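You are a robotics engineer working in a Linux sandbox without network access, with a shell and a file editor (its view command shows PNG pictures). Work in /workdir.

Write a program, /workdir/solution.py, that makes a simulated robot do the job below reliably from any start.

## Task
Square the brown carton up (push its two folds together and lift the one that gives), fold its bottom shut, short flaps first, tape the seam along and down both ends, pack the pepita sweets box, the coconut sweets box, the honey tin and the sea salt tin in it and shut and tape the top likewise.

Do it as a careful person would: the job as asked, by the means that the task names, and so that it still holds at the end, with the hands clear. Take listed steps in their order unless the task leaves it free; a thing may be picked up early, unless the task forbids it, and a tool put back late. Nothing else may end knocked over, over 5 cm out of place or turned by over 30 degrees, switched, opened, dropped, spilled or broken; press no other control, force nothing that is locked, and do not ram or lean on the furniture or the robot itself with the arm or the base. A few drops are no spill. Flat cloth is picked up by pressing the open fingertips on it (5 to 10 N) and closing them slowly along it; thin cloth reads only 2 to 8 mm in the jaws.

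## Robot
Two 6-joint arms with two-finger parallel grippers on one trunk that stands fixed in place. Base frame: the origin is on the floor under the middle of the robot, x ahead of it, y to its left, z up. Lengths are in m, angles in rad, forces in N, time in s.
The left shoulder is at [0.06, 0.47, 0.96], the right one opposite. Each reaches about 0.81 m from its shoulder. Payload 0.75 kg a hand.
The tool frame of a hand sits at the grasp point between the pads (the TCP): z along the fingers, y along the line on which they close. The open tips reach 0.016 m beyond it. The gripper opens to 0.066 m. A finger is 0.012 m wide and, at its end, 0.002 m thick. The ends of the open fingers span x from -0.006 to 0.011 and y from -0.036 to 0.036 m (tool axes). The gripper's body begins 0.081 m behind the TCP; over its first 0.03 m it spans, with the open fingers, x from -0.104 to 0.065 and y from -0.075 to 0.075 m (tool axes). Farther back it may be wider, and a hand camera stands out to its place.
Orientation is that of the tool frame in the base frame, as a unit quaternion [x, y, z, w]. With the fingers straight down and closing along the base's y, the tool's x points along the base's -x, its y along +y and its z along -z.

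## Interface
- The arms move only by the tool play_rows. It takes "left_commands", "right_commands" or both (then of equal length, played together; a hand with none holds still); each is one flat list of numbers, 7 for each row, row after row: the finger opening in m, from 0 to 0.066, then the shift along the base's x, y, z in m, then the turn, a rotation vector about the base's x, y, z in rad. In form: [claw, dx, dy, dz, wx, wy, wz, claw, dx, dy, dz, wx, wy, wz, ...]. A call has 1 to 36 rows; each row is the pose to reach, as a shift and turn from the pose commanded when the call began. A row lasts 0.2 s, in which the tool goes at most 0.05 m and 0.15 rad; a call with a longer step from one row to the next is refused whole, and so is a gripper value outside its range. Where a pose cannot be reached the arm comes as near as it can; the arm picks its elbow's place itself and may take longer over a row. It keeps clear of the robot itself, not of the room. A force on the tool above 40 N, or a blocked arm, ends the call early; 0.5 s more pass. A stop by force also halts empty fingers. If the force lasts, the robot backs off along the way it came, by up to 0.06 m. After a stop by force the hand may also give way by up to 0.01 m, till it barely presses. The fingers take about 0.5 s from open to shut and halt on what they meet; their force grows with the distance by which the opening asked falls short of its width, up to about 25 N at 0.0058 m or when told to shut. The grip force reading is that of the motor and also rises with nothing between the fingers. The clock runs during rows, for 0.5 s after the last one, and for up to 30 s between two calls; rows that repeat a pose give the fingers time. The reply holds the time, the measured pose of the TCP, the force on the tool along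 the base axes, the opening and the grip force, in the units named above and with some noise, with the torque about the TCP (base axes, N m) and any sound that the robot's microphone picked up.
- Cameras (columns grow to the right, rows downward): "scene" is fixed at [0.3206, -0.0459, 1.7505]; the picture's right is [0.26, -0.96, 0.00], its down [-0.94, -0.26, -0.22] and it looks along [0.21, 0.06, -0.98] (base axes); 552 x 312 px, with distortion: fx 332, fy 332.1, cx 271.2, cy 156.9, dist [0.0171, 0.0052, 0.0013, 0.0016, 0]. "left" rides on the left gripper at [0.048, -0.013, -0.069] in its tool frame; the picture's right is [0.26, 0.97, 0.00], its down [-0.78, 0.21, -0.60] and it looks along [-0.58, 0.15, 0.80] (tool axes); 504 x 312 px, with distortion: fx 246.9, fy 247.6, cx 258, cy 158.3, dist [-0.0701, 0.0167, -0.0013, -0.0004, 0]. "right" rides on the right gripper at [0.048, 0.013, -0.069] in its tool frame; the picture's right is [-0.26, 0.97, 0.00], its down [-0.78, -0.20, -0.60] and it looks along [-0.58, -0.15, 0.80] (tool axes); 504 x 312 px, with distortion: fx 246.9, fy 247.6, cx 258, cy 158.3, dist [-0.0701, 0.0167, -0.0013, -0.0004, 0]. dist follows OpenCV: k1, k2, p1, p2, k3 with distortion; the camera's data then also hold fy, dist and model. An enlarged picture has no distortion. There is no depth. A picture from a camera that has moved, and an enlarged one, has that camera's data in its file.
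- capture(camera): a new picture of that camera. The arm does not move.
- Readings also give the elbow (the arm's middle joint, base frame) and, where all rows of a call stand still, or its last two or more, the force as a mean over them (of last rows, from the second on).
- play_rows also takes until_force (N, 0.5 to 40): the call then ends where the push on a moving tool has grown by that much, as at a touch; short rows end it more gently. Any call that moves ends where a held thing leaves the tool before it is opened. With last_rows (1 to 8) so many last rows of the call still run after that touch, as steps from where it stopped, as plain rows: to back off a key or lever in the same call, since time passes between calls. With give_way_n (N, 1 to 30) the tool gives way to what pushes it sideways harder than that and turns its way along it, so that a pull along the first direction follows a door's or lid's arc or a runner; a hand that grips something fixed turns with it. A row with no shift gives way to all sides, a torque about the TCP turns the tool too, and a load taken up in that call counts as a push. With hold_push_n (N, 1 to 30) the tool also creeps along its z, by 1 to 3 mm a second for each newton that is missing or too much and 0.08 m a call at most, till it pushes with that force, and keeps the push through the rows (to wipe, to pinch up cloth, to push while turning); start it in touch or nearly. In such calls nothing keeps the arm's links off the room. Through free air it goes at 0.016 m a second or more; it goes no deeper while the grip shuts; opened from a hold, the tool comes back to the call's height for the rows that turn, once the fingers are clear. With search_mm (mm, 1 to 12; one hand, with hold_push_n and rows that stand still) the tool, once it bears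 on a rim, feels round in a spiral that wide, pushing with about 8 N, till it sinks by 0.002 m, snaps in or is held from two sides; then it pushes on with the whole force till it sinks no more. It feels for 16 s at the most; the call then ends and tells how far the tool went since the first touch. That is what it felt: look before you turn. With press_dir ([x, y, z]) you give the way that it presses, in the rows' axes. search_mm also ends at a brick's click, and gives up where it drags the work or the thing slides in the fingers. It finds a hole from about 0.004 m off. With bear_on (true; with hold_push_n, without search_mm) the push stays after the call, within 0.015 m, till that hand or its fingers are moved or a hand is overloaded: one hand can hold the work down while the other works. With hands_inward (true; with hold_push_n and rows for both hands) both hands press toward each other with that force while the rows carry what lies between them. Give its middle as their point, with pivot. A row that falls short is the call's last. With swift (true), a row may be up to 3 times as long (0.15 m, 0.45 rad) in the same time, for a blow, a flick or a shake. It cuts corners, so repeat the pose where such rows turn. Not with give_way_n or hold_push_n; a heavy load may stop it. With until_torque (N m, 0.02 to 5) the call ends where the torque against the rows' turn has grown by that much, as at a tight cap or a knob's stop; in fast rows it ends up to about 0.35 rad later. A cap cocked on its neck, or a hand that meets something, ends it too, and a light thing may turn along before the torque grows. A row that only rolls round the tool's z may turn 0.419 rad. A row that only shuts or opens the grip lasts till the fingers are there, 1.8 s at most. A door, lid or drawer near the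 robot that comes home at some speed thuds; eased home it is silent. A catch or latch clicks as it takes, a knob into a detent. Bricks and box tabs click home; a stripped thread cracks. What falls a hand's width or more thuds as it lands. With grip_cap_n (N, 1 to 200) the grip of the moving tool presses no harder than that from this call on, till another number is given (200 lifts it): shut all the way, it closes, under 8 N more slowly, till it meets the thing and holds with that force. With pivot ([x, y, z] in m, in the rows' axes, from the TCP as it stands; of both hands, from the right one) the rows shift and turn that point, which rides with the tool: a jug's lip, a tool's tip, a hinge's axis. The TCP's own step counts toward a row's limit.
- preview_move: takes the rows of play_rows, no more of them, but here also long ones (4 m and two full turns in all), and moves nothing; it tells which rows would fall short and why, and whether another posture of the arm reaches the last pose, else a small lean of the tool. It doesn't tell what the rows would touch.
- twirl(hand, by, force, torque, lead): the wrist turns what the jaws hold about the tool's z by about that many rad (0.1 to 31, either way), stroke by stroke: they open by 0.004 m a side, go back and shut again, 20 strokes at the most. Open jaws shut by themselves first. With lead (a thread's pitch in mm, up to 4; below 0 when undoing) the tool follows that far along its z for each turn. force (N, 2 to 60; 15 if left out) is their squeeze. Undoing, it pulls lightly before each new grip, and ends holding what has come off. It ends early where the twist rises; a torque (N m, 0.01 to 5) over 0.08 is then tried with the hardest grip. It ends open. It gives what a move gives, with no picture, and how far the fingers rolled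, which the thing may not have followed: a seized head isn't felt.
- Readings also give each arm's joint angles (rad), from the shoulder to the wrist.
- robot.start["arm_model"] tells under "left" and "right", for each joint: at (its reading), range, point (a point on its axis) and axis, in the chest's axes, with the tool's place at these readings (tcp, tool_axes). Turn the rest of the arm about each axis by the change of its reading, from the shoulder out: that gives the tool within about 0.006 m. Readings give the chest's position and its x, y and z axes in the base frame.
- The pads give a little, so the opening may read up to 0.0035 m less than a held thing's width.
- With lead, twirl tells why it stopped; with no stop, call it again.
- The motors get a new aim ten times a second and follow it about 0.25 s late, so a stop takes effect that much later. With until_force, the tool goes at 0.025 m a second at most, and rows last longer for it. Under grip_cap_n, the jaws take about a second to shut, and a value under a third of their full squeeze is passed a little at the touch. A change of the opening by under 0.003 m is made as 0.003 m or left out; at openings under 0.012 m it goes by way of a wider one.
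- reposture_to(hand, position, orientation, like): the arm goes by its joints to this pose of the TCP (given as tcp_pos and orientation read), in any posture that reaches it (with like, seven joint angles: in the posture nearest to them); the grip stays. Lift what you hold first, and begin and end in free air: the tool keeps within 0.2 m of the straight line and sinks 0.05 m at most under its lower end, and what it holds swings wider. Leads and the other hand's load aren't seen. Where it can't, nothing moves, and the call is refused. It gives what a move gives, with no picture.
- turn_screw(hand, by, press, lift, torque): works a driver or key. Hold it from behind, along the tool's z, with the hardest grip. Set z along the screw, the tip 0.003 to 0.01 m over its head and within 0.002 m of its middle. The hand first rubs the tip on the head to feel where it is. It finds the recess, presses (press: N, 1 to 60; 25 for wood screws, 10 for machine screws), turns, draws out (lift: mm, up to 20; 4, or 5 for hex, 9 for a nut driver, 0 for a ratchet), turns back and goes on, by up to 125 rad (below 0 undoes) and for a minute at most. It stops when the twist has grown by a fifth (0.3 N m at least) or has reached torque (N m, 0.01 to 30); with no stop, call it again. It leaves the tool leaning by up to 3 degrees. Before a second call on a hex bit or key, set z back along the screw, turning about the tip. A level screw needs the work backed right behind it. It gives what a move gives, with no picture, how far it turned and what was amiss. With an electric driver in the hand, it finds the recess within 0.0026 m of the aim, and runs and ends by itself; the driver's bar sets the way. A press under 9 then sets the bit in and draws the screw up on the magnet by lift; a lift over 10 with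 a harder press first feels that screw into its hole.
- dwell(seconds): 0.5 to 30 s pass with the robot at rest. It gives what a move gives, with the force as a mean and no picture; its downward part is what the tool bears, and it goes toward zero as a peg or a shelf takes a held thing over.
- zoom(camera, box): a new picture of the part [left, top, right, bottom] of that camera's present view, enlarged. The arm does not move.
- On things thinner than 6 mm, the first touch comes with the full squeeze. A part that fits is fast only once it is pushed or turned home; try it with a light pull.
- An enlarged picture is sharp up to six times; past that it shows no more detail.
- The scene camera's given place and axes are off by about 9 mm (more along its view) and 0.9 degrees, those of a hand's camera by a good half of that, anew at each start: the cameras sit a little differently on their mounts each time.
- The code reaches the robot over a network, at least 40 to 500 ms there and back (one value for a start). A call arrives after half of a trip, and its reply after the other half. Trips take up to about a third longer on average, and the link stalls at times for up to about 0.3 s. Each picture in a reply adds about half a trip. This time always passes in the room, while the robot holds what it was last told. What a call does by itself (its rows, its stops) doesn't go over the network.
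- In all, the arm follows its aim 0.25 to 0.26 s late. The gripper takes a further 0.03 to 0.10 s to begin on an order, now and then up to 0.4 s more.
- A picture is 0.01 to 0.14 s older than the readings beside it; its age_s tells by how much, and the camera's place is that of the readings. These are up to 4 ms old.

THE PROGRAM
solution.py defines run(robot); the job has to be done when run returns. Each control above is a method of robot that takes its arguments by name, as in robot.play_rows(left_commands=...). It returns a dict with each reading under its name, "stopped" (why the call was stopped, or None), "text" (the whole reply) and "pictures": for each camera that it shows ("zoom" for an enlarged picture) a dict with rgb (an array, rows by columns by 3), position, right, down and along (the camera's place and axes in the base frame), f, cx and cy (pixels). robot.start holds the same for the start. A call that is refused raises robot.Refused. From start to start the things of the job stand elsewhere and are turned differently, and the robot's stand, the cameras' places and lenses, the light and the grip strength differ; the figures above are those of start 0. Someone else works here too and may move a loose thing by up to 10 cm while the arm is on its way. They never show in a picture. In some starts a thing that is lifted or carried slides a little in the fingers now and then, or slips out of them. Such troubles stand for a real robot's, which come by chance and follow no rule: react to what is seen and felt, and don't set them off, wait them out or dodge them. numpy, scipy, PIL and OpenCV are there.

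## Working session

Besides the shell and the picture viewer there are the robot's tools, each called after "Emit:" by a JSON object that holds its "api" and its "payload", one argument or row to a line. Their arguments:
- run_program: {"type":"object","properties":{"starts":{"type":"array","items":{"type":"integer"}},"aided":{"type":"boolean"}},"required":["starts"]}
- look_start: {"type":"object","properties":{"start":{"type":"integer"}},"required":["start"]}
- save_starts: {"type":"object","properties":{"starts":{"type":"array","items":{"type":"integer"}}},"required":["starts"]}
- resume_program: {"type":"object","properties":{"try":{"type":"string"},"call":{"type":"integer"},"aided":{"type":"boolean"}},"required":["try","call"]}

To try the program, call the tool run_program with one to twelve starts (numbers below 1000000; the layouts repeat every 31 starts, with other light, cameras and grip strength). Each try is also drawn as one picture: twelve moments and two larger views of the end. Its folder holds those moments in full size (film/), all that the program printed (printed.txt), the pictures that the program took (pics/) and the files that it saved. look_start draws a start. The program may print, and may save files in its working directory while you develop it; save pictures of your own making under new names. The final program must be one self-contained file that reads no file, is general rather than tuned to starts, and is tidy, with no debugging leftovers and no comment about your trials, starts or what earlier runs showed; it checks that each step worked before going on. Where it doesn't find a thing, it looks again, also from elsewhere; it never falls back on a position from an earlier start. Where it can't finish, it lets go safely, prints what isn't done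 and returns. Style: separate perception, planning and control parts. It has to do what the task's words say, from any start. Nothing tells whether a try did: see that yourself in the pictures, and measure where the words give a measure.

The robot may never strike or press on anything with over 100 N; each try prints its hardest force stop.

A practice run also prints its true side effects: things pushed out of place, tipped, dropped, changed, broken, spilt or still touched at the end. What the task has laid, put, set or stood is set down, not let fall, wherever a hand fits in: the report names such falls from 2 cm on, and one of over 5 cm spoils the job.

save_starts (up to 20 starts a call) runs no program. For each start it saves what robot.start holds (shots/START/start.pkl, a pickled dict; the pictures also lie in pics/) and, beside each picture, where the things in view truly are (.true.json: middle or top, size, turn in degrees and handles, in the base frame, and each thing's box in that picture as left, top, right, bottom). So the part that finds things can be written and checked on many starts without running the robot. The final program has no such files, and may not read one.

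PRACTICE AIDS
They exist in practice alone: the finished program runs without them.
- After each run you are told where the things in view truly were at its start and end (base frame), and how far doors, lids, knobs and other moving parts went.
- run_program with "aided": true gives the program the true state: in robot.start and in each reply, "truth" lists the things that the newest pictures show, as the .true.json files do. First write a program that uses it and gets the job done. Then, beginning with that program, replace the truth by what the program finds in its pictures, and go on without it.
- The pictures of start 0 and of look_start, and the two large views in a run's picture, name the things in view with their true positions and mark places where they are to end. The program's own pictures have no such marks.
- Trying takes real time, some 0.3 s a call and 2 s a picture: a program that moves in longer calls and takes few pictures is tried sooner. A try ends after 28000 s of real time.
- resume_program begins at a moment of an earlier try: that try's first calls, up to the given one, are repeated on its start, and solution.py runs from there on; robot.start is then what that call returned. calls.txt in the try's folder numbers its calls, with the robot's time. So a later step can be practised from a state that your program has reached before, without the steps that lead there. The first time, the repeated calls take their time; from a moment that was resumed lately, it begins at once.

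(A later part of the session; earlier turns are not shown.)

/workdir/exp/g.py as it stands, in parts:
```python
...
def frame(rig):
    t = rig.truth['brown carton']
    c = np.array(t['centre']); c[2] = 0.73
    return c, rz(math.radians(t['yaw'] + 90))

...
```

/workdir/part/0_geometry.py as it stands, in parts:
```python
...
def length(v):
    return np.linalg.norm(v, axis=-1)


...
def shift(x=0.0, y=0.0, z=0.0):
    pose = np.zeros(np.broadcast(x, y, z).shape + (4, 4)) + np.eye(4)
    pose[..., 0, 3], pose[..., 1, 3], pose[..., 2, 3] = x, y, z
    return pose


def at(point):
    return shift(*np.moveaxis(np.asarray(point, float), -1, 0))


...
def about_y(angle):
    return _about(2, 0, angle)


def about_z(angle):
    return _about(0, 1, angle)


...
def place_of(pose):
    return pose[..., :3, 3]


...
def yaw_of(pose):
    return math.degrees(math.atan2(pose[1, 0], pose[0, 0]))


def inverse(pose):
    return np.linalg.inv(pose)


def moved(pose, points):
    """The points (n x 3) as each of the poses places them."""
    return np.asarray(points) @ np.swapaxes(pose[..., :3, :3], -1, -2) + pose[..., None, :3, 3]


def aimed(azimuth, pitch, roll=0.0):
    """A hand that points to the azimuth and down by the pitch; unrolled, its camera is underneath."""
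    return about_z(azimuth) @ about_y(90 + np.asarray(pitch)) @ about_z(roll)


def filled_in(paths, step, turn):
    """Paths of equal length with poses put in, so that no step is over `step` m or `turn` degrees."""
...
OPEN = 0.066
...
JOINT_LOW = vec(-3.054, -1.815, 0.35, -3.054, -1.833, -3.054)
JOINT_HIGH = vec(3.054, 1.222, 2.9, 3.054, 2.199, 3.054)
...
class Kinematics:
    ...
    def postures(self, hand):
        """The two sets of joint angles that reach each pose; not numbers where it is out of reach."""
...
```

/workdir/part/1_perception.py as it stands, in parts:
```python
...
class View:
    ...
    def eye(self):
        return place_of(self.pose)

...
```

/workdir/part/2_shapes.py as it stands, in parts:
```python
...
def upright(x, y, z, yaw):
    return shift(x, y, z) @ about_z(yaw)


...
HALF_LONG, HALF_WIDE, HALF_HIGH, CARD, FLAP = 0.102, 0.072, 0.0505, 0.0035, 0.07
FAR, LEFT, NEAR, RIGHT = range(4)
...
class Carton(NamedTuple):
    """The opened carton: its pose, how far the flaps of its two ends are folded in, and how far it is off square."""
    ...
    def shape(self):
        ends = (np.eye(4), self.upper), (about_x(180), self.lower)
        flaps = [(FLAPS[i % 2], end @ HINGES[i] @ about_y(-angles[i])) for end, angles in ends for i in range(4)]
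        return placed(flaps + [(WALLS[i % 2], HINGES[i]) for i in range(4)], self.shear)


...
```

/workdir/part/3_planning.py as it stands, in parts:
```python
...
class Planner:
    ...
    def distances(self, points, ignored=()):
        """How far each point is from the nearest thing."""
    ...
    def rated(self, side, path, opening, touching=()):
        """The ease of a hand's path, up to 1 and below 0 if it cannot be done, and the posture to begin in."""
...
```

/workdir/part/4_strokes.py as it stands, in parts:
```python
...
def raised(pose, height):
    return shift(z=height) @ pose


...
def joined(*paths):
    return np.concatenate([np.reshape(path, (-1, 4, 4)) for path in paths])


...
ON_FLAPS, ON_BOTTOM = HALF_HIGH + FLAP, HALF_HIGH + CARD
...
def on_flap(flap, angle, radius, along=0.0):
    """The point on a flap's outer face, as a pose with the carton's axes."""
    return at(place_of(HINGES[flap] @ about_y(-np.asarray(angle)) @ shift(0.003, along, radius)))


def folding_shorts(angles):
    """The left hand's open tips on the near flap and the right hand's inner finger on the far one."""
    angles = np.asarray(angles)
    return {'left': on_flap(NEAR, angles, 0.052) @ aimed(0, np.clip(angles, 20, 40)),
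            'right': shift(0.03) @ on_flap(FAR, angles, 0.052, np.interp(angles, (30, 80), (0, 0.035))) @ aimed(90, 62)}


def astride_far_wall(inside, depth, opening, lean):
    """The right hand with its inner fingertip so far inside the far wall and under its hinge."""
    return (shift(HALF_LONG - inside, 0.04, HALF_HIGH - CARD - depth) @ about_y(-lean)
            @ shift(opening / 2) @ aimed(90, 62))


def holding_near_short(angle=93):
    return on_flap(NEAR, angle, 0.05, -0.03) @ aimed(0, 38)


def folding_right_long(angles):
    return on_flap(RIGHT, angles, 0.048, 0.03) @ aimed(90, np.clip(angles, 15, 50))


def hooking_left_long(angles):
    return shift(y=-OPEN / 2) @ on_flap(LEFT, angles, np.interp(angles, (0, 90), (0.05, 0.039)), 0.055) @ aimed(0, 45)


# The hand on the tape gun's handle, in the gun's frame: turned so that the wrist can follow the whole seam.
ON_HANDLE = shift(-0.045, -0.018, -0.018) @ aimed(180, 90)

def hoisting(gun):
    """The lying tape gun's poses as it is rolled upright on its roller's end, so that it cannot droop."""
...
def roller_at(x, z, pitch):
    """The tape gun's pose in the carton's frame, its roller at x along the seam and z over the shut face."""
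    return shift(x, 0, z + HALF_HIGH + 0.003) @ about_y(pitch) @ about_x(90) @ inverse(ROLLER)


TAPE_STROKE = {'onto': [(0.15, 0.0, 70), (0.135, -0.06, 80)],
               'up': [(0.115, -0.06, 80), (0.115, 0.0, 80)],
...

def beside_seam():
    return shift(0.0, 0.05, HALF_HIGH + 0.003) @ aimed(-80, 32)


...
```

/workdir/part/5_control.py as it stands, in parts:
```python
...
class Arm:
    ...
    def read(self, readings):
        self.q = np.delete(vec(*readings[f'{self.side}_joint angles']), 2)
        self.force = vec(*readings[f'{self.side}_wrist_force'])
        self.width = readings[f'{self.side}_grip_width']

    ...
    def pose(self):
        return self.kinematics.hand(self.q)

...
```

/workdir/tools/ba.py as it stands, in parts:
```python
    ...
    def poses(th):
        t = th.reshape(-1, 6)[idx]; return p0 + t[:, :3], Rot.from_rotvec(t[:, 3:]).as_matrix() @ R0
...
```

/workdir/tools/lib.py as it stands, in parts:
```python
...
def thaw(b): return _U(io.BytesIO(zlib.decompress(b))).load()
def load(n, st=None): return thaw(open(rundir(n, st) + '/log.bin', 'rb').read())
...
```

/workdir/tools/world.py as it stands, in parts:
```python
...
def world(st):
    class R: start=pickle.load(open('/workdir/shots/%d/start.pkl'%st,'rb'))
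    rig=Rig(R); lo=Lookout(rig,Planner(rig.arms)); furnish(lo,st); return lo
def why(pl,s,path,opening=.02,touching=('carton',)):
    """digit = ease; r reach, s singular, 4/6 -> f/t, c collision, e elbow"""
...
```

```bash
cd /workdir; cat > /tmp/a.py <<'E'
exec(open('/workdir/tools/world.py').read())
log,marks=load(47); job,T=thaw(marks[219]); c=job.carton; a=job.right
print(a.goal_q)
S=[(.14,-.06,80),(.112,-.06,80),(.112,.004,80),(.09,.016,72),(.03,.008,60),(-.04,.008,48),(-.1,.008,36),(-.115,-.01,36),(-.112,-.06,36),(-.115,-.062,64)]
P=c.pose@roller_at(*np.array(S).T)@ON_HANDLE
q=a.kinematics.postures(P); print(np.c_[q[0],q[1][:,3:]].round(2))
E
python3 /tmp/a.py
```

```text
[ 0.3814  0.7438  1.1869  1.6823  1.2118 -2.0959]
[[ 0.38  0.74  1.19  1.68  1.21 -2.1  -1.46 -1.29  1.05]
 [ 0.4   0.65  1.35  1.72  1.21 -2.18 -1.43 -1.28  0.96]
 [ 0.4   0.57  1.27  1.66  1.18 -2.01 -1.48 -1.26  1.13]
 [ 0.44  0.41  1.51  1.7   1.16 -2.23 -1.44 -1.23  0.91]
 [ 0.54  0.17  1.94  1.84  1.11 -2.67 -1.31 -1.18  0.47]
 [ 0.73 -0.04  2.3   2.04  1.02 -3.09 -1.1  -1.09  0.05]
 [ 1.   -0.16  2.55  2.37  0.94  2.72 -0.78 -1.01 -0.42]
 [ 1.06 -0.12  2.59  2.47  0.98  2.62 -0.68 -1.06 -0.52]
 [ 1.04  0.1   2.62  2.52  1.18  2.46 -0.62 -1.26 -0.68]
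 [ 0.79  0.04  2.42  2.19  1.09 -3.03 -0.95 -1.17  0.11]]
```

```bash
cd /workdir; cat > /tmp/a.py <<'E'
exec(open('/workdir/tools/world.py').read())
S=[(.14,-.06,80),(.112,-.06,80),(.112,.004,80),(.09,.016,72),(.03,.008,60),(-.04,.008,48),(-.1,.008,36),(-.115,-.01,36),(-.112,-.06,36),(-.115,-.062,70),(-.15,-.06,55),(-.15,.03,50)]
for st in (3,4,9):
  lo=world(st); pl=lo.planner; g=lo.poses['tape gun']; up=hoisting(g)
  print(st,lo.table_front,place_of(g),yaw_of(g), why(pl,'right',up@ON_HANDLE@about_z(180),.02,['carton','tape gun']))
  for az in (15,0,-15,-30):
    row=[]
    for x in np.arange(0,.13,.03)+lo.table_front+.105:
      s=''
      for y in np.arange(0,-.25,-.04):
        c=upright(x,y,.73+ON_FLAPS,az)
        P=joined(c@roller_at(*np.array(S).T))@ON_HANDLE@about_z(180)
        q=pl.arms['right'].kinematics.postures(filled_in([P],.02,6)[0])[0]
        ok=np.isfinite(q).all() and (q>JOINT_LOW+.03).all() and (q<JOINT_HIGH-.03).all() and abs(np.diff(q,axis=0)).max()<1
        s+=why(pl,'right',P,.02,['carton','tape gun'])+('+' if ok else '-')
      row.append(s)
    print('%4d'%az,' | '.join(row))
E
python3 /tmp/a.py
```

```text
3 0.3300000000000002 [ 0.572 -0.459  0.759] 6.000000000000001 .
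  15 .-.-.-3+7+7+7+ | .-.-.-.-.-.-2+ | .-.-.-.-.-.-.- | .-.-.-.-.-.-.- | .-.-.-.-.-.-.-
   0 7+9+9+8+4+1+e- | .-4+8+9+8+5+3+ | .-.-.-3+6+8+7+ | .-.-.-.-.-.-.- | .-.-.-.-.-.-.-
 -15 t-f-f-0+3+3+e- | f-0+3+5+9+6+2+ | 3+5+7+9+9+9+5+ | .-6+9+9+9+9+9+ | .-.-.-4+6+8+8+
 -30 f-t-f-t-t-t-t- | t-t-t-t-t-f-t- | t-t-t-f-f-t-f- | t-f-t-f-f-f-3+ | t-t-t-f-0+3+7+
4 0.21 [ 0.34  -0.626  0.759] 1.0 b
  15 9+7+2+e-e-e-e- | 9+8+4+0+e-e-e- | 4+9+6+3+0+e-e- | .-0+7+6+4+3+3+ | .-.-.-3+7+7+7+
   0 f-f-f-f-e-e-e- | 2+3+4+2+e-e-e- | 7+8+9+4+e-e-e- | 9+9+9+6+1+e-e- | 7+9+9+8+4+1+e-
 -15 f-t-f-t-f-t-f- | t-t-t-t-t-f-f- | t-f-t-t-t-t-t- | t-f-t-f-f-1+e- | t-f-f-0+3+3+e-
 -30 f-f-f-f-f-t-f- | t-f-t-t-f-f-f- | t-f-t-t-t-t-t- | f-t-t-f-f-t-t- | f-t-f-t-t-t-t-
9 0.41500000000000026 [ 0.5833 -0.5765  0.759 ] 10.559958379768371 .
  15 .-.-.-.-.-.-.- | .-.-.-.-.-.-.- | .-.-.-.-.-.-.- | .-.-.-.-.-.-.- | .-.-.-.-.-.-.-
   0 .-.-.-.-.-.-.- | .-.-.-.-.-.-.- | .-.-.-.-.-.-.- | .-.-.-.-.-.-.- | .-.-.-.-.-.-.-
 -15 2+8+9+9+9+9+8+ | .-.-2+6+8+9+9+ | .-.-.-.-.-.-.- | .-.-.-.-.-.-.- | .-.-.-.-.-.-.-
 -30 t-t-t-t-t-f-3+ | t-t-t-f-f-3+7+ | t-t-f-f-3+6+9+ | .-.-0+3+6+9+9+ | .-.-.-.-.-.-.-
```

```bash
cd /workdir; ls exp; cat exp/e4.py exp/e11.py exp/e12.py
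```

```text
e1.py
e10.py
e11.py
e12.py
e13.py
e14.py
e15.py
e16.py
e17.py
e18.py
e19.py
e2.py
e20.py
e21.py
e22.py
e23.py
e3.py
e4.py
e5.py
e6.py
e7.py
e8.py
e9.py
f1.py
f2.py
g.py

def frame(rig):
    t = rig.truth['brown carton']
    c = np.array(t['centre']); c[2] = 0.73
    return c, rz(math.radians(t['yaw'] + 90))

def main(rig):
    sc = rig.mem['sc']
    for s in SIDES: rig.repose(s, rig.arm[s].p + Z * 0.01, DOWN)
    c, C = frame(rig)
    RL = C @ tool(vec(0.0, -0.64, -0.77), x=-X)
    RR = C @ tool(vec(0.0, 0.6, -0.8), x=-X)
    pl = c + C @ vec(-0.03, 0.12, 0.025); pr = c + C @ vec(-0.03, -0.258, 0.025)
    rig.both((pl + Z * 0.1, RL, 0.0), (pr + Z * 0.1, RR, 0.0))
    rig.both((pl,), (pr,)); rig.show()
    pl = rig.touch('left', -Z); pr0 = rig.touch('right', -Z); rig.show()
    rig.go('left', pl + Z * 0.002); rig.settle('left', tol=0.0007)
    for h in (0.007, 0.005):
        pr = pr0 + Z * h
        rig.go('right', pr); rig.settle('right', tol=0.0007); rig.show()
        for i in range(9):
            rig.go('right', rig.R.gp + C @ Y * 0.008 + Z * (pr[2] - rig.R.p[2]) * 0.5)
            if rig.R.f[1] < -27 or (rig.R.p - pr)[1] > 0.04: break
        print(h, rig.L.f, rig.L.p, rig.R.f, rig.R.p, end=' '); rig.state()
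        rig.zoom('right', [200, 70, 320, 144]); rig.zoom('left', [200, 70, 320, 144])
        rig.go('right', rig.R.gp + Z * 0.025, step=0.004, hold=5); print(rig.R.f, rig.R.p, end=' '); rig.state()
        rig.zoom('right', [200, 70, 320, 144])
        if rig.truth['left wall']['now'] > 3: break
        rig.go('right', rig.R.gp - Z * 0.025, step=0.01)
        rig.go('right', pr)
    zoom_at(rig, sc, c, 0.7); rig.state()

def main(rig):
    sc = rig.mem['sc']
    c, C = frame(rig)
    pl, RL, pr = rig.L.gp.copy(), rig.L.gR, rig.R.gp.copy()
    def at(a, press=0):
        t = math.radians(a)
        rig.both((pl + C @ vec(0, math.cos(t) - 1, math.sin(t)) * 0.2, rotv(C[:, 0] * -min(t, 0.3)) @ RL), (pr + C @ vec(0, -0.012, 0),), step=0.012)
        print(rig.L.f, rig.R.f, end=' '); rig.state(a)
    for a in (10, 20, 30, 40, 50): at(a)
    zoom_at(rig, sc, c, 0.7)
    rig.call('dwell', seconds=3); print(rig.L.f, rig.R.f)
    for a in (40, 30, 20, 10, 0): at(a)
    for i in range(3):
        rig.go('right', rig.R.gp - rig.R.gR[:, 2] * 0.015, step=0.008); print(rig.R.f, end=' '); rig.state()
    rig.go('left', rig.L.gp - rig.L.gR[:, 2] * 0.03, step=0.008); rig.state()
    rig.call('dwell', seconds=5); rig.state()
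    zoom_at(rig, sc, c, 0.7)

def main(rig):
    sc = rig.mem['sc']
    c, C = centre(rig)
    rig.both((rig.L.gp + vec(-0.03, 0.08, 0.15),), (rig.R.gp + vec(-0.1, -0.03, 0.03),))
    g, RG = vec(-0.095, -0.102, 0.01), aimed(0, 18)
    def hand(a, back=0.0, claw=0.0):
        t = math.radians(a)
        m = vec(c[0] - 0.04 * a / 90, c[1] - 0.02 * a / 90, 0.73 + 0.121 * math.sin(t) + 0.0735 * math.cos(t))
        return tipgoal(m + C @ ry(t) @ (g - RG[:, 2] * back), C @ ry(t) @ RG, claw)
    p, R, _ = hand(0, 0.06)
    rig.repose('right', p + Z * 0.03, R, branch('right', [hand(a) for a in range(0, 91, 5)], rig.R.q)); rig.go('right', *hand(0, 0.05, 0.04)); rig.settle('right'); rig.go('right', *hand(0, 0, 0.04), step=0.012)
    rig.go('right', claw=0.0, hold=2); rig.show('', ['right']); rig.state()
    for k in range(6):
        rig.play({'right': [(0.0,) + hand(a)[:2] for a in np.linspace(k, k + 1, 5)[1:] * 15]}); print(rig.R.f, end=''); rig.state()
    zoom_at(rig, sc, c, 0.7); rig.state()
    rig.go('right', claw=0.03, hold=2); rig.go('right', rig.R.gp + Z * 0.04, C @ DOWN); rig.state()
    c, C = centre(rig)
    def flaps(a, r=0.05, pitch=50):
        t = math.radians(a)
        y, z = 0.102 - r * math.sin(t) + 0.004 * math.cos(t), 0.047 + r * math.cos(t) + 0.004 * math.sin(t)
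        return tipgoal(c + C @ vec(0, y, z), C @ aimed(-90, pitch), 0.0), tipgoal(c + C @ vec(0, -y, z), C @ aimed(90, pitch), 0.0)
    l, r = flaps(-30, pitch=40)
    rig.both((l[0] + Z * 0.05,) + l[1:], (r[0] + Z * 0.05,) + r[1:])
    rig.both(l, r); rig.settle(*SIDES)
    for a in (15, 45, 75, 45, 15):
        rig.both(*flaps(a, pitch=45), step=0.008); print(a, rig.L.f, rig.R.f, end=''); rig.state()
    zoom_at(rig, sc, c, 0.7); rig.state()
```

```bash
cd /workdir; cat exp/e20.py exp/e22.py; cat shots/3/pics/000_scene.true.json | python3 -c "
import json,sys
for t in json.load(sys.stdin)['things']: print({k:v for k,v in t.items() if k!='box'})"
```

```text
def overfold(rig, name, w, hold=1.0):
    c, C = centre(rig); C = C @ rz(-math.pi / 2)
    h = np.array(rig.truth[name]['pivot'])
    d = C[:, 0] * np.sign((c - h) @ C[:, 0])
    R = C @ aimed(90, 60)
    def at(u, z, w):
        return tipgoal(h + d * (u - w / 2) + C @ vec(0.001, 0.035, z), R, w)
    rig.go('right', rig.R.gp + Z * (1.0 - rig.R.gp[2]))
    rig.repose('right', at(0.035, 0.085, 0.06)[0], R)
    rig.go('right', *at(0.035, 0.06, 0.06))
    rig.go('right', *at(0.035, -0.024, 0.06), step=0.01)
    goal, w = w, 0.036
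    for i in range(8):
        rig.go('right', *at(w - 0.002, -0.024 - 0.001 * max(0, i - 3), w), step=0.005, hold=1)
        if rig.truth[name]['now'] > goal - 2: break
        if i < 3: w -= 0.0035
    rig.call('dwell', seconds=hold)
    print(rig.R.f, rig.R.w, rig.R.gf, rig.R.p, end=' '); rig.state('held %g' % w)
    rig.go('right', *at(0.035, -0.015, 0.06)); rig.go('right', *at(0.035, 0.085, 0.06)); rig.state('free')

def longs(rig):
    c, C = centre(rig); C = C @ rz(-math.pi / 2)
    def flaps(a, r=0.055):
        t = math.radians(a)
        y, z = 0.072 - r * math.sin(t) + 0.003 * math.cos(t), 0.0505 + r * math.cos(t) + 0.003 * math.sin(t)
        return tipgoal(c + C @ vec(0, y, z), C @ aimed(-90, np.clip(a, 8, 50)), 0.055), tipgoal(c + C @ vec(0, -y, z), C @ aimed(90, np.clip(a, 8, 50)), 0.055)
    l, r = flaps(-30)
    l0 = rig.L.gp, rig.L.gR
    rig.repose('right', r[0] + Z * 0.08, r[1], branch('right', [flaps(a)[1] for a in (-30, 30, 60, 90)], rig.R.q))
    rig.both((l[0] + Z * 0.06,) + l[1:], (r[0] + Z * 0.06,) + r[1:])
    rig.both(l, r)
    ok = True
    for a in (0, 15, 30, 45):
        rig.both(*flaps(a, 0.055 if a < 50 else 0.045), step=0.008)
        if a in (30, 45): print(a, rig.L.f, rig.R.f, end=' '); rig.state()
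        if a == 45 and rig.truth['back bottom flap']['now'] + rig.truth['front bottom flap']['now'] < 45: ok = False; break
    rig.both(*flaps(10)); rig.both(l, r); rig.state('released')
    rig.both(l0, (r[0] + Z * 0.08,))
    return ok

def main(rig):
    for goal in (128, 134, 139):
        overfold(rig, 'right bottom flap', goal, 20); overfold(rig, 'left bottom flap', goal, 20)
        if longs(rig): return

def cs(rig, tag=''):
    rig.snap('scene') if 'inside' not in [t['name'].replace('brown carton ', '') for t in rig.last['truth']] else None
    T = rig.truth
    print(rig.n, tag, T['back wall']['centre'], T['back wall']['axis'], rig.L.f, rig.R.f, np.round((rig.L.p - rig.L.gp) * 1000), np.round((rig.R.p - rig.R.gp) * 1000))

def near(side, p, R, q):
    return min([v for v in ik(side, p, R) if (v > Q_LO).all() and (v < Q_HI).all()], key=lambda v: abs(v - q).sum())

def main(rig):
    sc = rig.mem['sc']; c, C = rig.mem['c']; T = -C[:, 0]
    rig.go('left', rig.L.gp + vec(0.05, 0.12, 0.05))
    g, G, h = rig.mem['gun0']
    r0 = g + G @ ROLLER
    q1 = rig.R.gq + vec(0, -0.25, 0, 0, 0, 0)
    q3 = near('right', *gun_hand(rig, r0 + Z * 0.02, G), vec(0, 0, 1.5, 0, 0, 0))
    q2 = q3 + vec(0, -0.4, 0, 0, 0, 0)
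    print(rig.R.gq, q1, q2, q3)
    rig.joints('right', q1, q2); gs(rig); rig.show('', ['right'])
    rig.joints('right', q3); gs(rig)
    gun_go(rig, r0 - Z * 0.002, step=0.006); gs(rig)
    rig.R.load = None
    rig.go('right', claw=0.05, hold=2); gs(rig)
    rig.joints('right', q2); gs(rig)
    rig.snap('scene')
    t = rig.truth['inside']; c, C = np.array(t['top']), rz(math.radians(t['yaw'])); c[2] = 0.9035 - 0.065
    def hands(c, gap, turn, pitch=8):
        return tipgoal(c + C @ vec(0, 0.0738 + gap, 0), C @ aimed(-90, 8, 180), 0.0), tipgoal(c + C @ vec(0, -0.0738 - gap, 0), C @ aimed(90, pitch, SG * turn), OPEN)
    SG = 1
    for s, k in zip(SIDES, (0, 1)):
        q = branch(s, [hands(c + Z * 0.08, 0.04, 0)[k]] + [hands(c + Z * 0.05, 0, a)[k] for a in range(0, 181, 10)], rig.arm[s].q); print(q)
        rig.repose(s, *hands(c + Z * 0.08, 0.04, 0)[k][:2], q)
    rig.both(*hands(c, 0.025, 0)); rig.settle(*SIDES); cs(rig)
    o = -0.014
    rig.both(*hands(c, o, 0), step=0.006); cs(rig)
    rig.both(*hands(c + Z * 0.065, o, 0, 0), step=0.012); cs(rig)
    for a in (60, 120, 180):
        rig.both(*hands(c + Z * 0.065, o, a, 0)); cs(rig, a)
    c1 = vec(0.45, -0.12, 0.795)
    rig.both(*hands(c1 + Z * 0.03, o, 180), step=0.012); cs(rig)
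    rig.both(*hands(c1 - Z * 0.002, o, 180), step=0.008); cs(rig)
    rig.both(*hands(c1, 0.03, 180), step=0.008); cs(rig)
    rig.both(*hands(c1 + Z * 0.12, 0.05, 180)); rig.state()
    zoom_at(rig, sc, c1, 0.6)
{'name': 'brown carton', 'centre': [0.478, -0.071, 0.732], 'size': [0.2, 0.101, 0.004], 'yaw': -83.0, 'tilt': 0, 'foot_top_z': [0.73, 0.733]}
{'name': 'pepita sweets box', 'centre': [0.519, 0.236, 0.753], 'size': [0.085, 0.048, 0.03], 'yaw': 77.0, 'tilt': 0, 'foot_top_z': [0.738, 0.768]}
{'name': 'brown carton inside', 'top': [0.434, -0.077, 0.803], 'size': [0.188, 0.128], 'yaw': -83.0}
{'name': 'coconut sweets box', 'centre': [0.63, 0.325, 0.758], 'size': [0.075, 0.05, 0.04], 'yaw': 85.0, 'tilt': 0, 'foot_top_z': [0.738, 0.778]}
{'name': 'honey tin', 'centre': [0.614, 0.221, 0.759], 'size': [0.054, 0.054, 0.042], 'yaw': 81.0, 'tilt': 0, 'foot_top_z': [0.738, 0.78]}
{'name': 'sea salt tin', 'centre': [0.535, 0.339, 0.759], 'size': [0.054, 0.054, 0.042], 'yaw': 81.0, 'tilt': 0, 'foot_top_z': [0.738, 0.78]}
{'name': 'brown carton front bottom flap', 'centre': [0.392, -0.082, 0.732], 'handles': [[0.361, -0.053, 0.732]], 'moves': 'turns', 'axis': [-0.12, 0.99, 0.0], 'pivot': [0.428, -0.078, 0.732], 'now': 0.0, 'shut_open': [90.0, 0.0]}
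{'name': 'brown carton back bottom flap', 'centre': [0.409, -0.221, 0.741], 'handles': [[0.386, -0.256, 0.741]], 'moves': 'turns', 'axis': [0.12, -0.99, 0.0], 'pivot': [0.445, -0.216, 0.741], 'now': 0.0, 'shut_open': [90.0, 0.0]}
{'name': 'brown carton left bottom flap', 'centre': [0.392, -0.052, 0.738], 'handles': [[0.368, -0.077, 0.739]], 'moves': 'turns', 'axis': [0.12, -0.99, 0.03], 'pivot': [0.428, -0.047, 0.738], 'now': 0.0, 'shut_open': [90.0, 0.0]}
{'name': 'brown carton back wall', 'centre': [0.495, -0.21, 0.741], 'moves': 'turns', 'axis': [-0.99, -0.12, 0.0], 'pivot': [0.507, -0.309, 0.739], 'now': 178.0, 'shut_open': [90.0, 0.0]}
{'name': 'brown carton left wall', 'centre': [0.474, -0.041, 0.738], 'moves': 'turns', 'axis': [-0.99, -0.12, 0.0], 'pivot': [0.483, -0.111, 0.739], 'now': 2.0, 'shut_open': [90.0, 0.0]}
{'name': 'brown carton left top flap', 'centre': [0.556, -0.031, 0.738], 'handles': [[0.583, -0.028, 0.738]], 'moves': 'turns', 'axis': [-0.12, 0.99, -0.03], 'pivot': [0.521, -0.036, 0.738], 'now': 0.0, 'shut_open': [90.0, 0.0]}
{'name': 'brown carton front top flap', 'centre': [0.564, -0.061, 0.732], 'handles': [[0.591, -0.057, 0.732]], 'moves': 'turns', 'axis': [0.12, -0.99, 0.0], 'pivot': [0.528, -0.065, 0.732], 'now': 0.0, 'shut_open': [90.0, 0.0]}
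{'name': 'brown carton back top flap', 'centre': [0.581, -0.2, 0.741], 'handles': [[0.608, -0.196, 0.741]], 'moves': 'turns', 'axis': [-0.12, 0.99, 0.0], 'pivot': [0.545, -0.204, 0.741], 'now': 0.0, 'shut_open': [90.0, 0.0]}
{'name': 'parts board', 'centre': [0.574, 0.278, 0.734], 'size': [0.21, 0.2, 0.008], 'yaw': 81.0, 'tilt': 0, 'foot_top_z': [0.73, 0.738]}
{'name': 'red tape gun', 'centre': [0.572, -0.459, 0.759], 'size': [0.307, 0.125, 0.058], 'yaw': 6.0, 'tilt': 0, 'foot_top_z': [0.73, 0.788], 'handles': [[0.481, -0.487, 0.759]]}
```

View /workdir/start0/pics/000_scene.png

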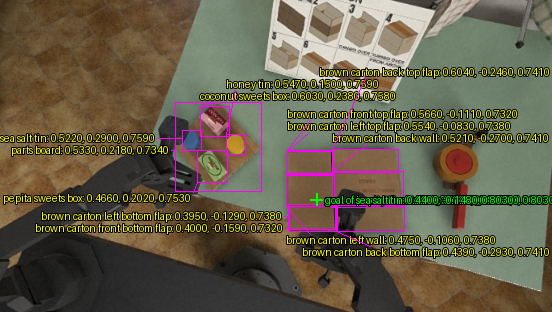

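```bash
cd /workdir; python3 - <<'E'
import re
s=open('part/4_strokes.py').read()
s=s.replace("""# The hand on the tape gun's handle, in the gun's frame: turned so that the wrist can follow the whole seam.
ON_HANDLE = shift(-0.045, -0.018, -0.018) @ aimed(180, 90)""","""# The hand on the tape gun's handle, in the gun's frame.
ON_HANDLE = shift(-0.045, -0.018, -0.018) @ aimed(0, 90)""")
a=s.index('TAPE_STROKE ='); b=s.index('def beside_seam')
s=s[:a]+'''# The legs of the tape gun's stroke: the roller's places as for roller_at, and its push along x and z.
TAPE_STROKE = {'before': ([(0.15, -0.05, 75), (0.135, -0.06, 80)], (0, 0)),
               'onto': ([(0.112, -0.06, 80)], (-4, 0)),
               'up': ([(0.112, 0.004, 80)], (-4, 2)),
               'round': ([(0.108, 0.014, 78), (0.09, 0.016, 72)], (-2, 0)),
               'bear': ([(0.08, 0.01, 68)], (-2, -6)),
               'over': ([(0.03, 0.008, 60)], (-2, -7)),
               'along': ([(-0.04, 0.008, 48), (-0.1, 0.008, 36)], (-2, -6)),
               'beyond': ([(-0.115, 0.005, 36), (-0.118, -0.01, 36)], (0, -2)),
               'against': ([(-0.112, -0.015, 36)], (4, -2)),
               'down': ([(-0.112, -0.06, 36)], (4, -2)),
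               'cut': ([(-0.115, -0.062, 66)], (4, -2)),
               'off': ([(-0.14, -0.06, 60), (-0.14, 0.05, 55)], (0, 0))}


def taping(*legs):
    return roller_at(*np.transpose([place for leg in legs for place in TAPE_STROKE[leg][0]])) @ ON_HANDLE


'''+s[b:]
open('part/4_strokes.py','w').write(s)
E
cat > /tmp/a.py <<'E'
exec(open('/workdir/tools/world.py').read())
from multiprocessing import Pool
A=np.linspace(-25,90,8)
def strokes():
    fs=folding_shorts(A)
    return [('left',[joined(raised(fs['left'][0],.05),fs['left'],holding_near_short())],.05),
     ('right',[joined(raised(fs['right'][0],.05),fs['right'],astride_far_wall(.035,0,.06,0),astride_far_wall(.016,.025,.03,0))],.06),
     ('right',[folding_right_long(A)],.05),('left',[joined(raised(hooking_left_long(A)[0],.05),hooking_left_long(A))],OPEN),
     ('right',[taping(*TAPE_STROKE)],.02),('left',[shift(0,.05,HALF_HIGH+.003)@aimed(az,p) for az in (-80,-60,-40) for p in (32,)],0)]
def turn():
    L=[joined(shift(0,HALF_WIDE+.03,-.01),shift(0,HALF_WIDE,-.01),shift(0,HALF_WIDE,.055),shift(0,HALF_WIDE,-.055))@aimed(-90+y,p) for p in (12,20,30) for y in (0,15,25)]
    R=[joined(shift(0,-HALF_WIDE-.03,-.01)@aimed(90,12,r0),shift(0,-HALF_WIDE,-.01)@aimed(90,12,r0),shift(0,-HALF_WIDE,.055)@aimed(90,0,np.linspace(r0,r0+d,7)),shift(0,-HALF_WIDE,-.055)@aimed(90,12,r0+d)) for r0 in (180,) for d in (-180,180)]
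    return [('left',L,0),('right',R,OPEN)]
def one(st):
    lo=world(st); pl=lo.planner; out=[]
    for h,S in ((ON_FLAPS,strokes()+turn()),(ON_BOTTOM,strokes())):
        res=[]
        for x,y,az in itertools.product(np.arange(0,.21,.025)+lo.table_front+.11,np.arange(0,-.25,-.025),(8,0,-8,-16,-24,-32)):
            c=upright(x,y,.73+h,az)
            P=moved(c,[(a*.105,b*.075,z) for a in (-1,-.5,0,.5,1) for b in (-1,0,1) for z in (-h,0.12)])
            if P[:,0].min()<lo.table_front-.0 or pl.distances(P,('table','carton')).min()<.015: continue
            e=1; es=[]
            for side,ps,o in S:
                v=-9
                for p in ps:
                    v=max(v,pl.rated(side,c@p,o,['carton'])[0])
                    if v>.9: break
                es.append(v); e=min(e,v)
                if e<-.5: break
            res.append((round(e,2),round(x,3),round(y,3),az,np.round(es,1)))
        res.sort(key=lambda r:-r[0]); out.append((sum(r[0]>0 for r in res),res[0]))
    return '%d front %.2f yc %.2f '%(st,lo.table_front,lo.poses['carton'][1,3]-.1)+'\n      '.join('%d %s %s'%(n,tuple(map(float,r[:4])),r[4]) for n,r in out)
print(os.cpu_count())
for r in Pool().map(one,range(20)): print(r)
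E
time OMP_NUM_THREADS=1 python3 /tmp/a.py
```

```text
2
0 front 0.37 yc -0.14 0 (-9.0, 0.48, 0.0, 0.0) [ 1 -9]
      0 (-0.01, 0.505, -0.15, -24.0) [ 0.3  0.9  1.   0.2 -0.   0.4]
1 front 0.37 yc -0.15 0 (-0.61, 0.6, -0.125, -32.0) [-0.6]
      0 (-0.09, 0.5, -0.15, -24.0) [ 0.4  1.   1.   0.3 -0.1  0.3]
2 front 0.33 yc -0.15 0 (-0.19, 0.49, -0.15, -24.0) [ 0.8  0.2  1.   0.6 -0.2  0.7 -0.2  0.6]
      3 (0.05, 0.515, -0.15, -24.0) [0.2 0.1 1.  0.  0.1 0.5]
3 front 0.33 yc -0.07 0 (-0.19, 0.49, -0.15, -24.0) [ 0.8  0.2  1.   0.6 -0.2  0.7 -0.2  0.6]
      3 (0.05, 0.515, -0.15, -24.0) [0.2 0.1 1.  0.  0.1 0.5]
4 front 0.21 yc -0.24 0 (-0.51, 0.345, -0.225, -32.0) [ 0.4  1.   0.2 -0.5]
      0 (-0.11, 0.47, -0.15, -16.0) [ 0.   1.   1.  -0.1  0.1  1. ]
5 front 0.33 yc -0.21 0 (-0.19, 0.49, -0.15, -24.0) [ 0.8  0.2  1.   0.6 -0.2  0.7 -0.2  0.6]
      3 (0.05, 0.515, -0.15, -24.0) [0.2 0.1 1.  0.  0.1 0.5]
6 front 0.26 yc -0.16 6 (0.63, 0.42, -0.125, -8.0) [0.7 0.9 1.  0.6 0.9 1.  0.9 0.8]
      2 (0.15, 0.47, -0.125, -16.0) [0.7 0.9 1.  0.7 0.1 1. ]
7 front 0.25 yc -0.12 4 (0.6, 0.41, -0.125, -8.0) [0.6 1.  1.  0.8 0.8 1.  1.  0.7]
      1 (0.06, 0.51, -0.15, -24.0) [0.3 0.5 1.  0.1 0.1 0.4]
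8 front 0.26 yc -0.21 6 (0.53, 0.42, -0.125, -8.0) [0.7 0.9 1.  0.6 0.9 1.  0.5 0.8]
      2 (0.15, 0.47, -0.125, -16.0) [0.7 0.9 1.  0.7 0.1 1. ]
9 front 0.42 yc -0.19 0 (-0.61, 0.6, -0.125, -32.0) [-0.6]
      0 (-9.0, 0.525, -0.05, 0.0) [ 0.6 -9. ]
10 front 0.32 yc -0.11 1 (0.2, 0.45, -0.125, -16.0) [1.  0.6 1.  1.  0.2 1.  1.  0.6]
      1 (0.29, 0.475, -0.125, -16.0) [0.6 0.6 1.  0.6 0.3 1. ]
11 front 0.23 yc -0.21 5 (0.67, 0.415, -0.125, -8.0) [0.7 1.  1.  0.7 0.9 1.  0.7 0.8]
      1 (0.04, 0.465, -0.125, -16.0) [0.7 1.  1.  0.7 0.  1. ]
12 front 0.33 yc -0.10 0 (-0.28, 0.485, -0.15, -24.0) [ 0.8  0.6  1.   0.7 -0.3  0.8 -0.1  0.5]
      1 (0.06, 0.51, -0.15, -24.0) [0.3 0.5 1.  0.1 0.1 0.4]
13 front 0.27 yc -0.17 5 (0.49, 0.405, -0.1, -8.0) [0.6 1.  1.  1.  0.5 1.  0.7 0.7]
      1 (0.14, 0.48, -0.125, -16.0) [0.6 0.1 1.  0.6 0.4 1. ]
14 front 0.39 yc -0.15 0 (-0.61, 0.6, -0.125, -32.0) [-0.6]
      0 (-9.0, 0.5, -0.05, 0.0) [ 0.8 -9. ]
15 front 0.24 yc -0.21 4 (0.52, 0.425, -0.125, -8.0) [0.7 0.6 1.  0.5 0.9 1.  0.6 0.8]
      1 (0.29, 0.475, -0.125, -16.0) [0.6 0.6 1.  0.6 0.3 1. ]
16 front 0.34 yc -0.16 0 (-0.62, 0.495, -0.15, -24.0) [ 0.7 -0.6]
      2 (0.15, 0.47, -0.125, -16.0) [0.7 0.9 1.  0.7 0.1 1. ]
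17 front 0.34 yc -0.13 0 (-0.45, 0.475, -0.15, -24.0) [ 0.9  1.   1.   0.8 -0.5  0.9  0.1  0.4]
      1 (0.29, 0.475, -0.125, -16.0) [0.6 0.6 1.  0.6 0.3 1. ]
18 front 0.21 yc -0.24 0 (-0.51, 0.345, -0.225, -32.0) [ 0.4  1.   0.2 -0.5]
      0 (-0.4, 0.37, -0.15, -8.0) [-0.4  1.   1.  -0.  -0.2  1. ]
19 front 0.23 yc -0.20 0 (-9.0, 0.345, -0.15, 0.0) [-9]
      0 (-0.35, 0.47, -0.175, -24.0) [ 0.   1.   1.  -0.2 -0.4  0.2]
real	0m13.880s
user	0m25.775s
sys	0m0.226s
```

```bash
cd /workdir
cat > tools/fine.py <<'E'
exec(open('/workdir/tools/world.py').read())
import functools
def _box(x,y,b,s=4):
    g=[np.linspace(lo,hi,int((hi-lo)/s)+2) for lo,hi in (x,y,b)]; P=np.stack(np.meshgrid(*g,indexing='ij'),-1); m=np.ones(P.shape[:3],bool); m[1:-1,1:-1,1:-1]=0; return P[m]
@functools.lru_cache(None)
def hand_parts(w,side):
    w*=1e3; m=13 if side=='right' else -13
    f=lambda bs:np.array([(x-2*min(b/68,1),s*(w/2+y),b) for s in(-1,1) for b in bs for y in (.087*b,min(1+.445*b,26)) for x in np.linspace(-1,1,3+b//6)*min(5+.34*b,28)])
    poly=np.array([(-37,124),(-106,108),(-118,136),(-72,158),(-37,151),(-37,124)])
    D=dict(tip=f(range(0,15,3)),finger=f(range(15,88,3)),rail=_box((-40,6),(-75,75),(87,115)),stick=np.vstack([_box((34,60),(m-12,m+12),(74,98)),_box((6,34),(m-6,m+6),(88,100))]),
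        block=np.array([(p[0],y,p[1]) for a,b in zip(poly,poly[1:]) for p in np.linspace(a,b,18) for y in np.linspace(-24,24,9)]),body=_box((-35,20),(-25,25),(115,216),5))
    return {k:v*[1e-3,1e-3,-1e-3] for k,v in D.items()}
def dist(P,shape):
    out=np.full(P.shape[:-1],9.)
    for s,p in shape:
        L=moved(inverse(p@at(s.corners.mean(0))),P.reshape(-1,3)).reshape(P.shape); b=np.abs(L)-np.ptp(s.corners,axis=0)/2
        out=np.minimum(out,length(np.maximum(b,0))+np.minimum(b.max(-1),0))
    return out
def gap(path,w,side,shape,skip=('tip',)):
    return min((round(1e3*dist(moved(joined(path),v),shape).min()),k) for k,v in hand_parts(w,side).items() if k not in skip)
def cloud(pose,w,side): return moved(joined(pose),np.vstack(list(hand_parts(w,side).values()))).reshape(-1,3)
def apart(a,b):
    from scipy.spatial import cKDTree
    return round(1e3*cKDTree(a).query(b[::3])[0].min())
E
cat > /tmp/a.py <<'E'
exec(open('/workdir/tools/fine.py').read())
I=np.eye(4)
print('left on near short: rows yaw, cols (pitch, roll); gap while folding at y=0 / holding at y=-.025')
for yaw in (0,-15,-30,-45):
    print(yaw,end=': ')
    for pitch,roll in itertools.product((25,35,45),(0,90,-90)):
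        g=min(gap(on_flap(NEAR,a,.052,np.interp(a,(45,90),(0,.025)))@aimed(yaw,pitch,roll),0,'left',Carton(I,(a,0,a,0)).shape) for a in (0,30,45,60,93))
        print('%d/%d %d%s'%(pitch,roll,g[0],g[1][0]),end='  ')
    print()
def astride(ang,r,lean,pitch,y,roll=0):
    t=math.radians(180-ang+lean); w=r*math.sin(t)
    return shift(HALF_LONG+.002,y,HALF_HIGH-CARD+.001)@about_y(-lean)@shift(-w/2,0,-r*math.cos(t))@aimed(90,pitch,roll),w
print('overfold 150')
for lean,r in itertools.product((0,15,30),(.03,.04)):
    print(lean,r,end=': ')
    for pitch,y in itertools.product((55,65,75,85),(.02,.04)):
        h,w=astride(150,r,lean,pitch,y); S=Carton(I,(150,0,93,0)).shape
        g=gap(h,w,'right',S[1:8]+S[9:]); print('%d/%d %d%s'%(pitch,y*1e3,g[0],g[1][0]),end='  ')
    print()
E
python3 /tmp/a.py
```

```text
left on near short: rows yaw, cols (pitch, roll); gap while folding at y=0 / holding at y=-.025
0: 25/0 -2f  25/90 -1f  25/-90 -1f  35/0 1f  35/90 3f  35/-90 0s  45/0 2r  45/90 6f  45/-90 0s  
-15: 25/0 -2f  25/90 -1f  25/-90 -1f  35/0 1f  35/90 3f  35/-90 3f  45/0 2f  45/90 4f  45/-90 0s  
-30: 25/0 -2f  25/90 -1f  25/-90 -1f  35/0 -2r  35/90 -2s  35/-90 3b  45/0 -2r  45/90 -2s  45/-90 0f  
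-45: 25/0 -2f  25/90 -2s  25/-90 -2r  35/0 -2r  35/90 -2s  35/-90 -2r  45/0 -2r  45/90 -2f  45/-90 -2r  
overfold 150
0 0.03: 55/20 -1s  55/40 5s  65/20 -1s  65/40 14s  75/20 7s  75/40 14r  85/20 18r  85/40 -2r  
0 0.04: 55/20 -1b  55/40 5s  65/20 -1s  65/40 14s  75/20 7s  75/40 14r  85/20 16b  85/40 -2r  
15 0.03: 55/20 -1b  55/40 5s  65/20 -1s  65/40 14s  75/20 7s  75/40 14r  85/20 17b  85/40 -2r  
15 0.04: 55/20 -1b  55/40 5b  65/20 -1s  65/40 14s  75/20 7s  75/40 14r  85/20 9b  85/40 -2r  
30 0.03: 55/20 -1b  55/40 1b  65/20 -1s  65/40 14s  75/20 7s  75/40 9b  85/20 3b  85/40 -2r  
30 0.04: 55/20 -1b  55/40 -1b  65/20 -1s  65/40 9b  75/20 3b  75/40 2b  85/20 -1b  85/40 -2r  
```

```bash
cd /workdir; cat > /tmp/a.py <<'E'
exec(open('/workdir/tools/fine.py').read())
I=np.eye(4)
def S(a,b=0): s=Carton(I,(a,0,a,b)).shape; return s[1:2]+s[3:4]+s[8:]
for yaw in (0,-15,-25,-35,-45):
    res=[]
    for pitch,roll,y,r in itertools.product((32,40,50),(0,45,90,-45,-90),(0,.02),(.04,.05)):
        g=min([gap(on_flap(NEAR,a,r,np.interp(a,(30,75),(0,y)))@aimed(yaw,pitch,roll),0,'left',S(a)) for a in (30,60,93)]+[gap(on_flap(NEAR,93,r,y)@aimed(yaw,pitch,roll),0,'left',S(93,40))])
        res.append((g[0],g[1][0],pitch,roll,y,r))
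    print(yaw,*sorted(res,reverse=True)[:6])
E
python3 /tmp/a.py
```

```text
0 (5, 'f', 40, -45, 0, 0.04) (4, 'f', 40, 45, 0, 0.04) (3, 'f', 50, -90, 0, 0.04) (3, 'f', 40, -90, 0, 0.05) (3, 'f', 40, -90, 0, 0.04) (3, 'f', 32, -90, 0, 0.04)
-15 (10, 'f', 50, 45, 0, 0.04) (10, 'f', 40, -90, 0, 0.04) (9, 's', 40, -90, 0, 0.05) (9, 'f', 50, -90, 0, 0.04) (7, 'f', 40, 45, 0, 0.05) (6, 's', 50, -90, 0, 0.05)
-25 (13, 'f', 50, 45, 0, 0.04) (9, 's', 50, 45, 0, 0.05) (9, 'r', 50, -90, 0, 0.04) (9, 'r', 40, -90, 0, 0.04) (8, 'f', 40, 45, 0, 0.05) (6, 'f', 40, 45, 0, 0.04)
-35 (7, 'f', 40, 45, 0.02, 0.04) (6, 's', 50, 45, 0, 0.04) (6, 's', 40, 45, 0.02, 0.05) (5, 'f', 32, -90, 0.02, 0.04) (5, 'b', 32, -90, 0.02, 0.05) (3, 'f', 40, -90, 0.02, 0.05)
-45 (-1, 's', 50, 45, 0.02, 0.04) (-1, 's', 50, 45, 0, 0.04) (-1, 's', 40, 45, 0.02, 0.04) (-1, 'r', 50, -90, 0.02, 0.04) (-1, 'r', 40, -90, 0.02, 0.04) (-1, 'r', 32, -90, 0.02, 0.04)
```

```bash
cd /workdir
cat > /tmp/a.py <<'E'
exec(open('/workdir/tools/fine.py').read())
I=np.eye(4)
def S(l=0,r=0): s=Carton(I,(90,l,90,r)).shape; return s[1:2]+s[3:4]+s[8:]
def span(y,pitch,z=-.008): return shift(0,y,HALF_HIGH-CARD+.002+z)@aimed(90,pitch,180)
for pitch in (70,74,78,82,86):
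    print(pitch,end=': ')
    for y in (-.02,-.01,0,.01):
        print(y,[ '%d%s'%(g[0],g[1][0]) for g in [gap(span(y,pitch),OPEN,'right',S(b)[k]) for b,k in ((0,slice(1,2)),(25,slice(0,1)),(50,slice(0,1)))]],end=' ')
    print()
for yaw in (-15,-25,-35):
    res=[]
    for pitch,roll,y,r in itertools.product((38,44,50),(30,45,60,-90),(0,.012,.024),(.035,.042)):
        h=on_flap(NEAR,102,r,y)@aimed(yaw,pitch,roll); g=gap(h,0,'left',S())
        res.append((g[0],g[1][0],pitch,roll,y,r,apart(cloud(h,0,'left'),cloud(span(-.005,78),OPEN,'right'))))
    print(yaw,*sorted(res,reverse=True)[:7])
E
python3 /tmp/a.py
```

```text
70: -0.02 ['-2f', '35s', '35f'] -0.01 ['-1r', '27s', '25f'] 0 ['-1r', '20s', '15f'] 0.01 ['8r', '16s', '5f'] 
74: -0.02 ['-2f', '28s', '31f'] -0.01 ['-1r', '21s', '21f'] 0 ['6r', '16s', '11f'] 0.01 ['15r', '13s', '2f'] 
78: -0.02 ['0r', '22s', '27f'] -0.01 ['2r', '15s', '18f'] 0 ['12r', '11s', '8f'] 0.01 ['22b', '9s', '-1f'] 
82: -0.02 ['1r', '15s', '23f'] -0.01 ['9r', '9s', '14f'] 0 ['19r', '7s', '4f'] 0.01 ['25b', '6s', '-2f'] 
86: -0.02 ['6r', '8s', '19f'] -0.01 ['15r', '4s', '10f'] 0 ['25r', '4s', '1f'] 0.01 ['29b', '3s', '-1f'] 
-15 (10, 'f', 50, -90, 0.012, 0.042, 5) (10, 'f', 50, -90, 0, 0.042, 16) (9, 'f', 50, -90, 0.024, 0.035, 1) (9, 'f', 50, -90, 0.012, 0.035, 6) (9, 'f', 50, -90, 0, 0.035, 17) (7, 'f', 50, 60, 0.024, 0.042, 1) (7, 'f', 50, 60, 0.012, 0.042, 1)
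-25 (10, 'f', 50, -90, 0.012, 0.042, 5) (9, 'f', 50, 60, 0.024, 0.042, 1) (8, 's', 50, 60, 0.012, 0.042, 3) (8, 'r', 50, -90, 0, 0.042, 16) (8, 'f', 50, -90, 0.024, 0.035, 1) (8, 'f', 50, -90, 0.012, 0.035, 6) (8, 'f', 50, -90, 0, 0.035, 17)
-35 (9, 'f', 50, 45, 0.024, 0.042, 4) (9, 'f', 50, -90, 0.012, 0.035, 6) (8, 's', 50, 60, 0.024, 0.035, 1) (8, 'f', 50, 30, 0.024, 0.042, 3) (8, 'f', 50, 30, 0.012, 0.042, 3) (7, 'f', 50, 45, 0.024, 0.035, 5) (7, 'f', 50, 45, 0.012, 0.035, 14)
```

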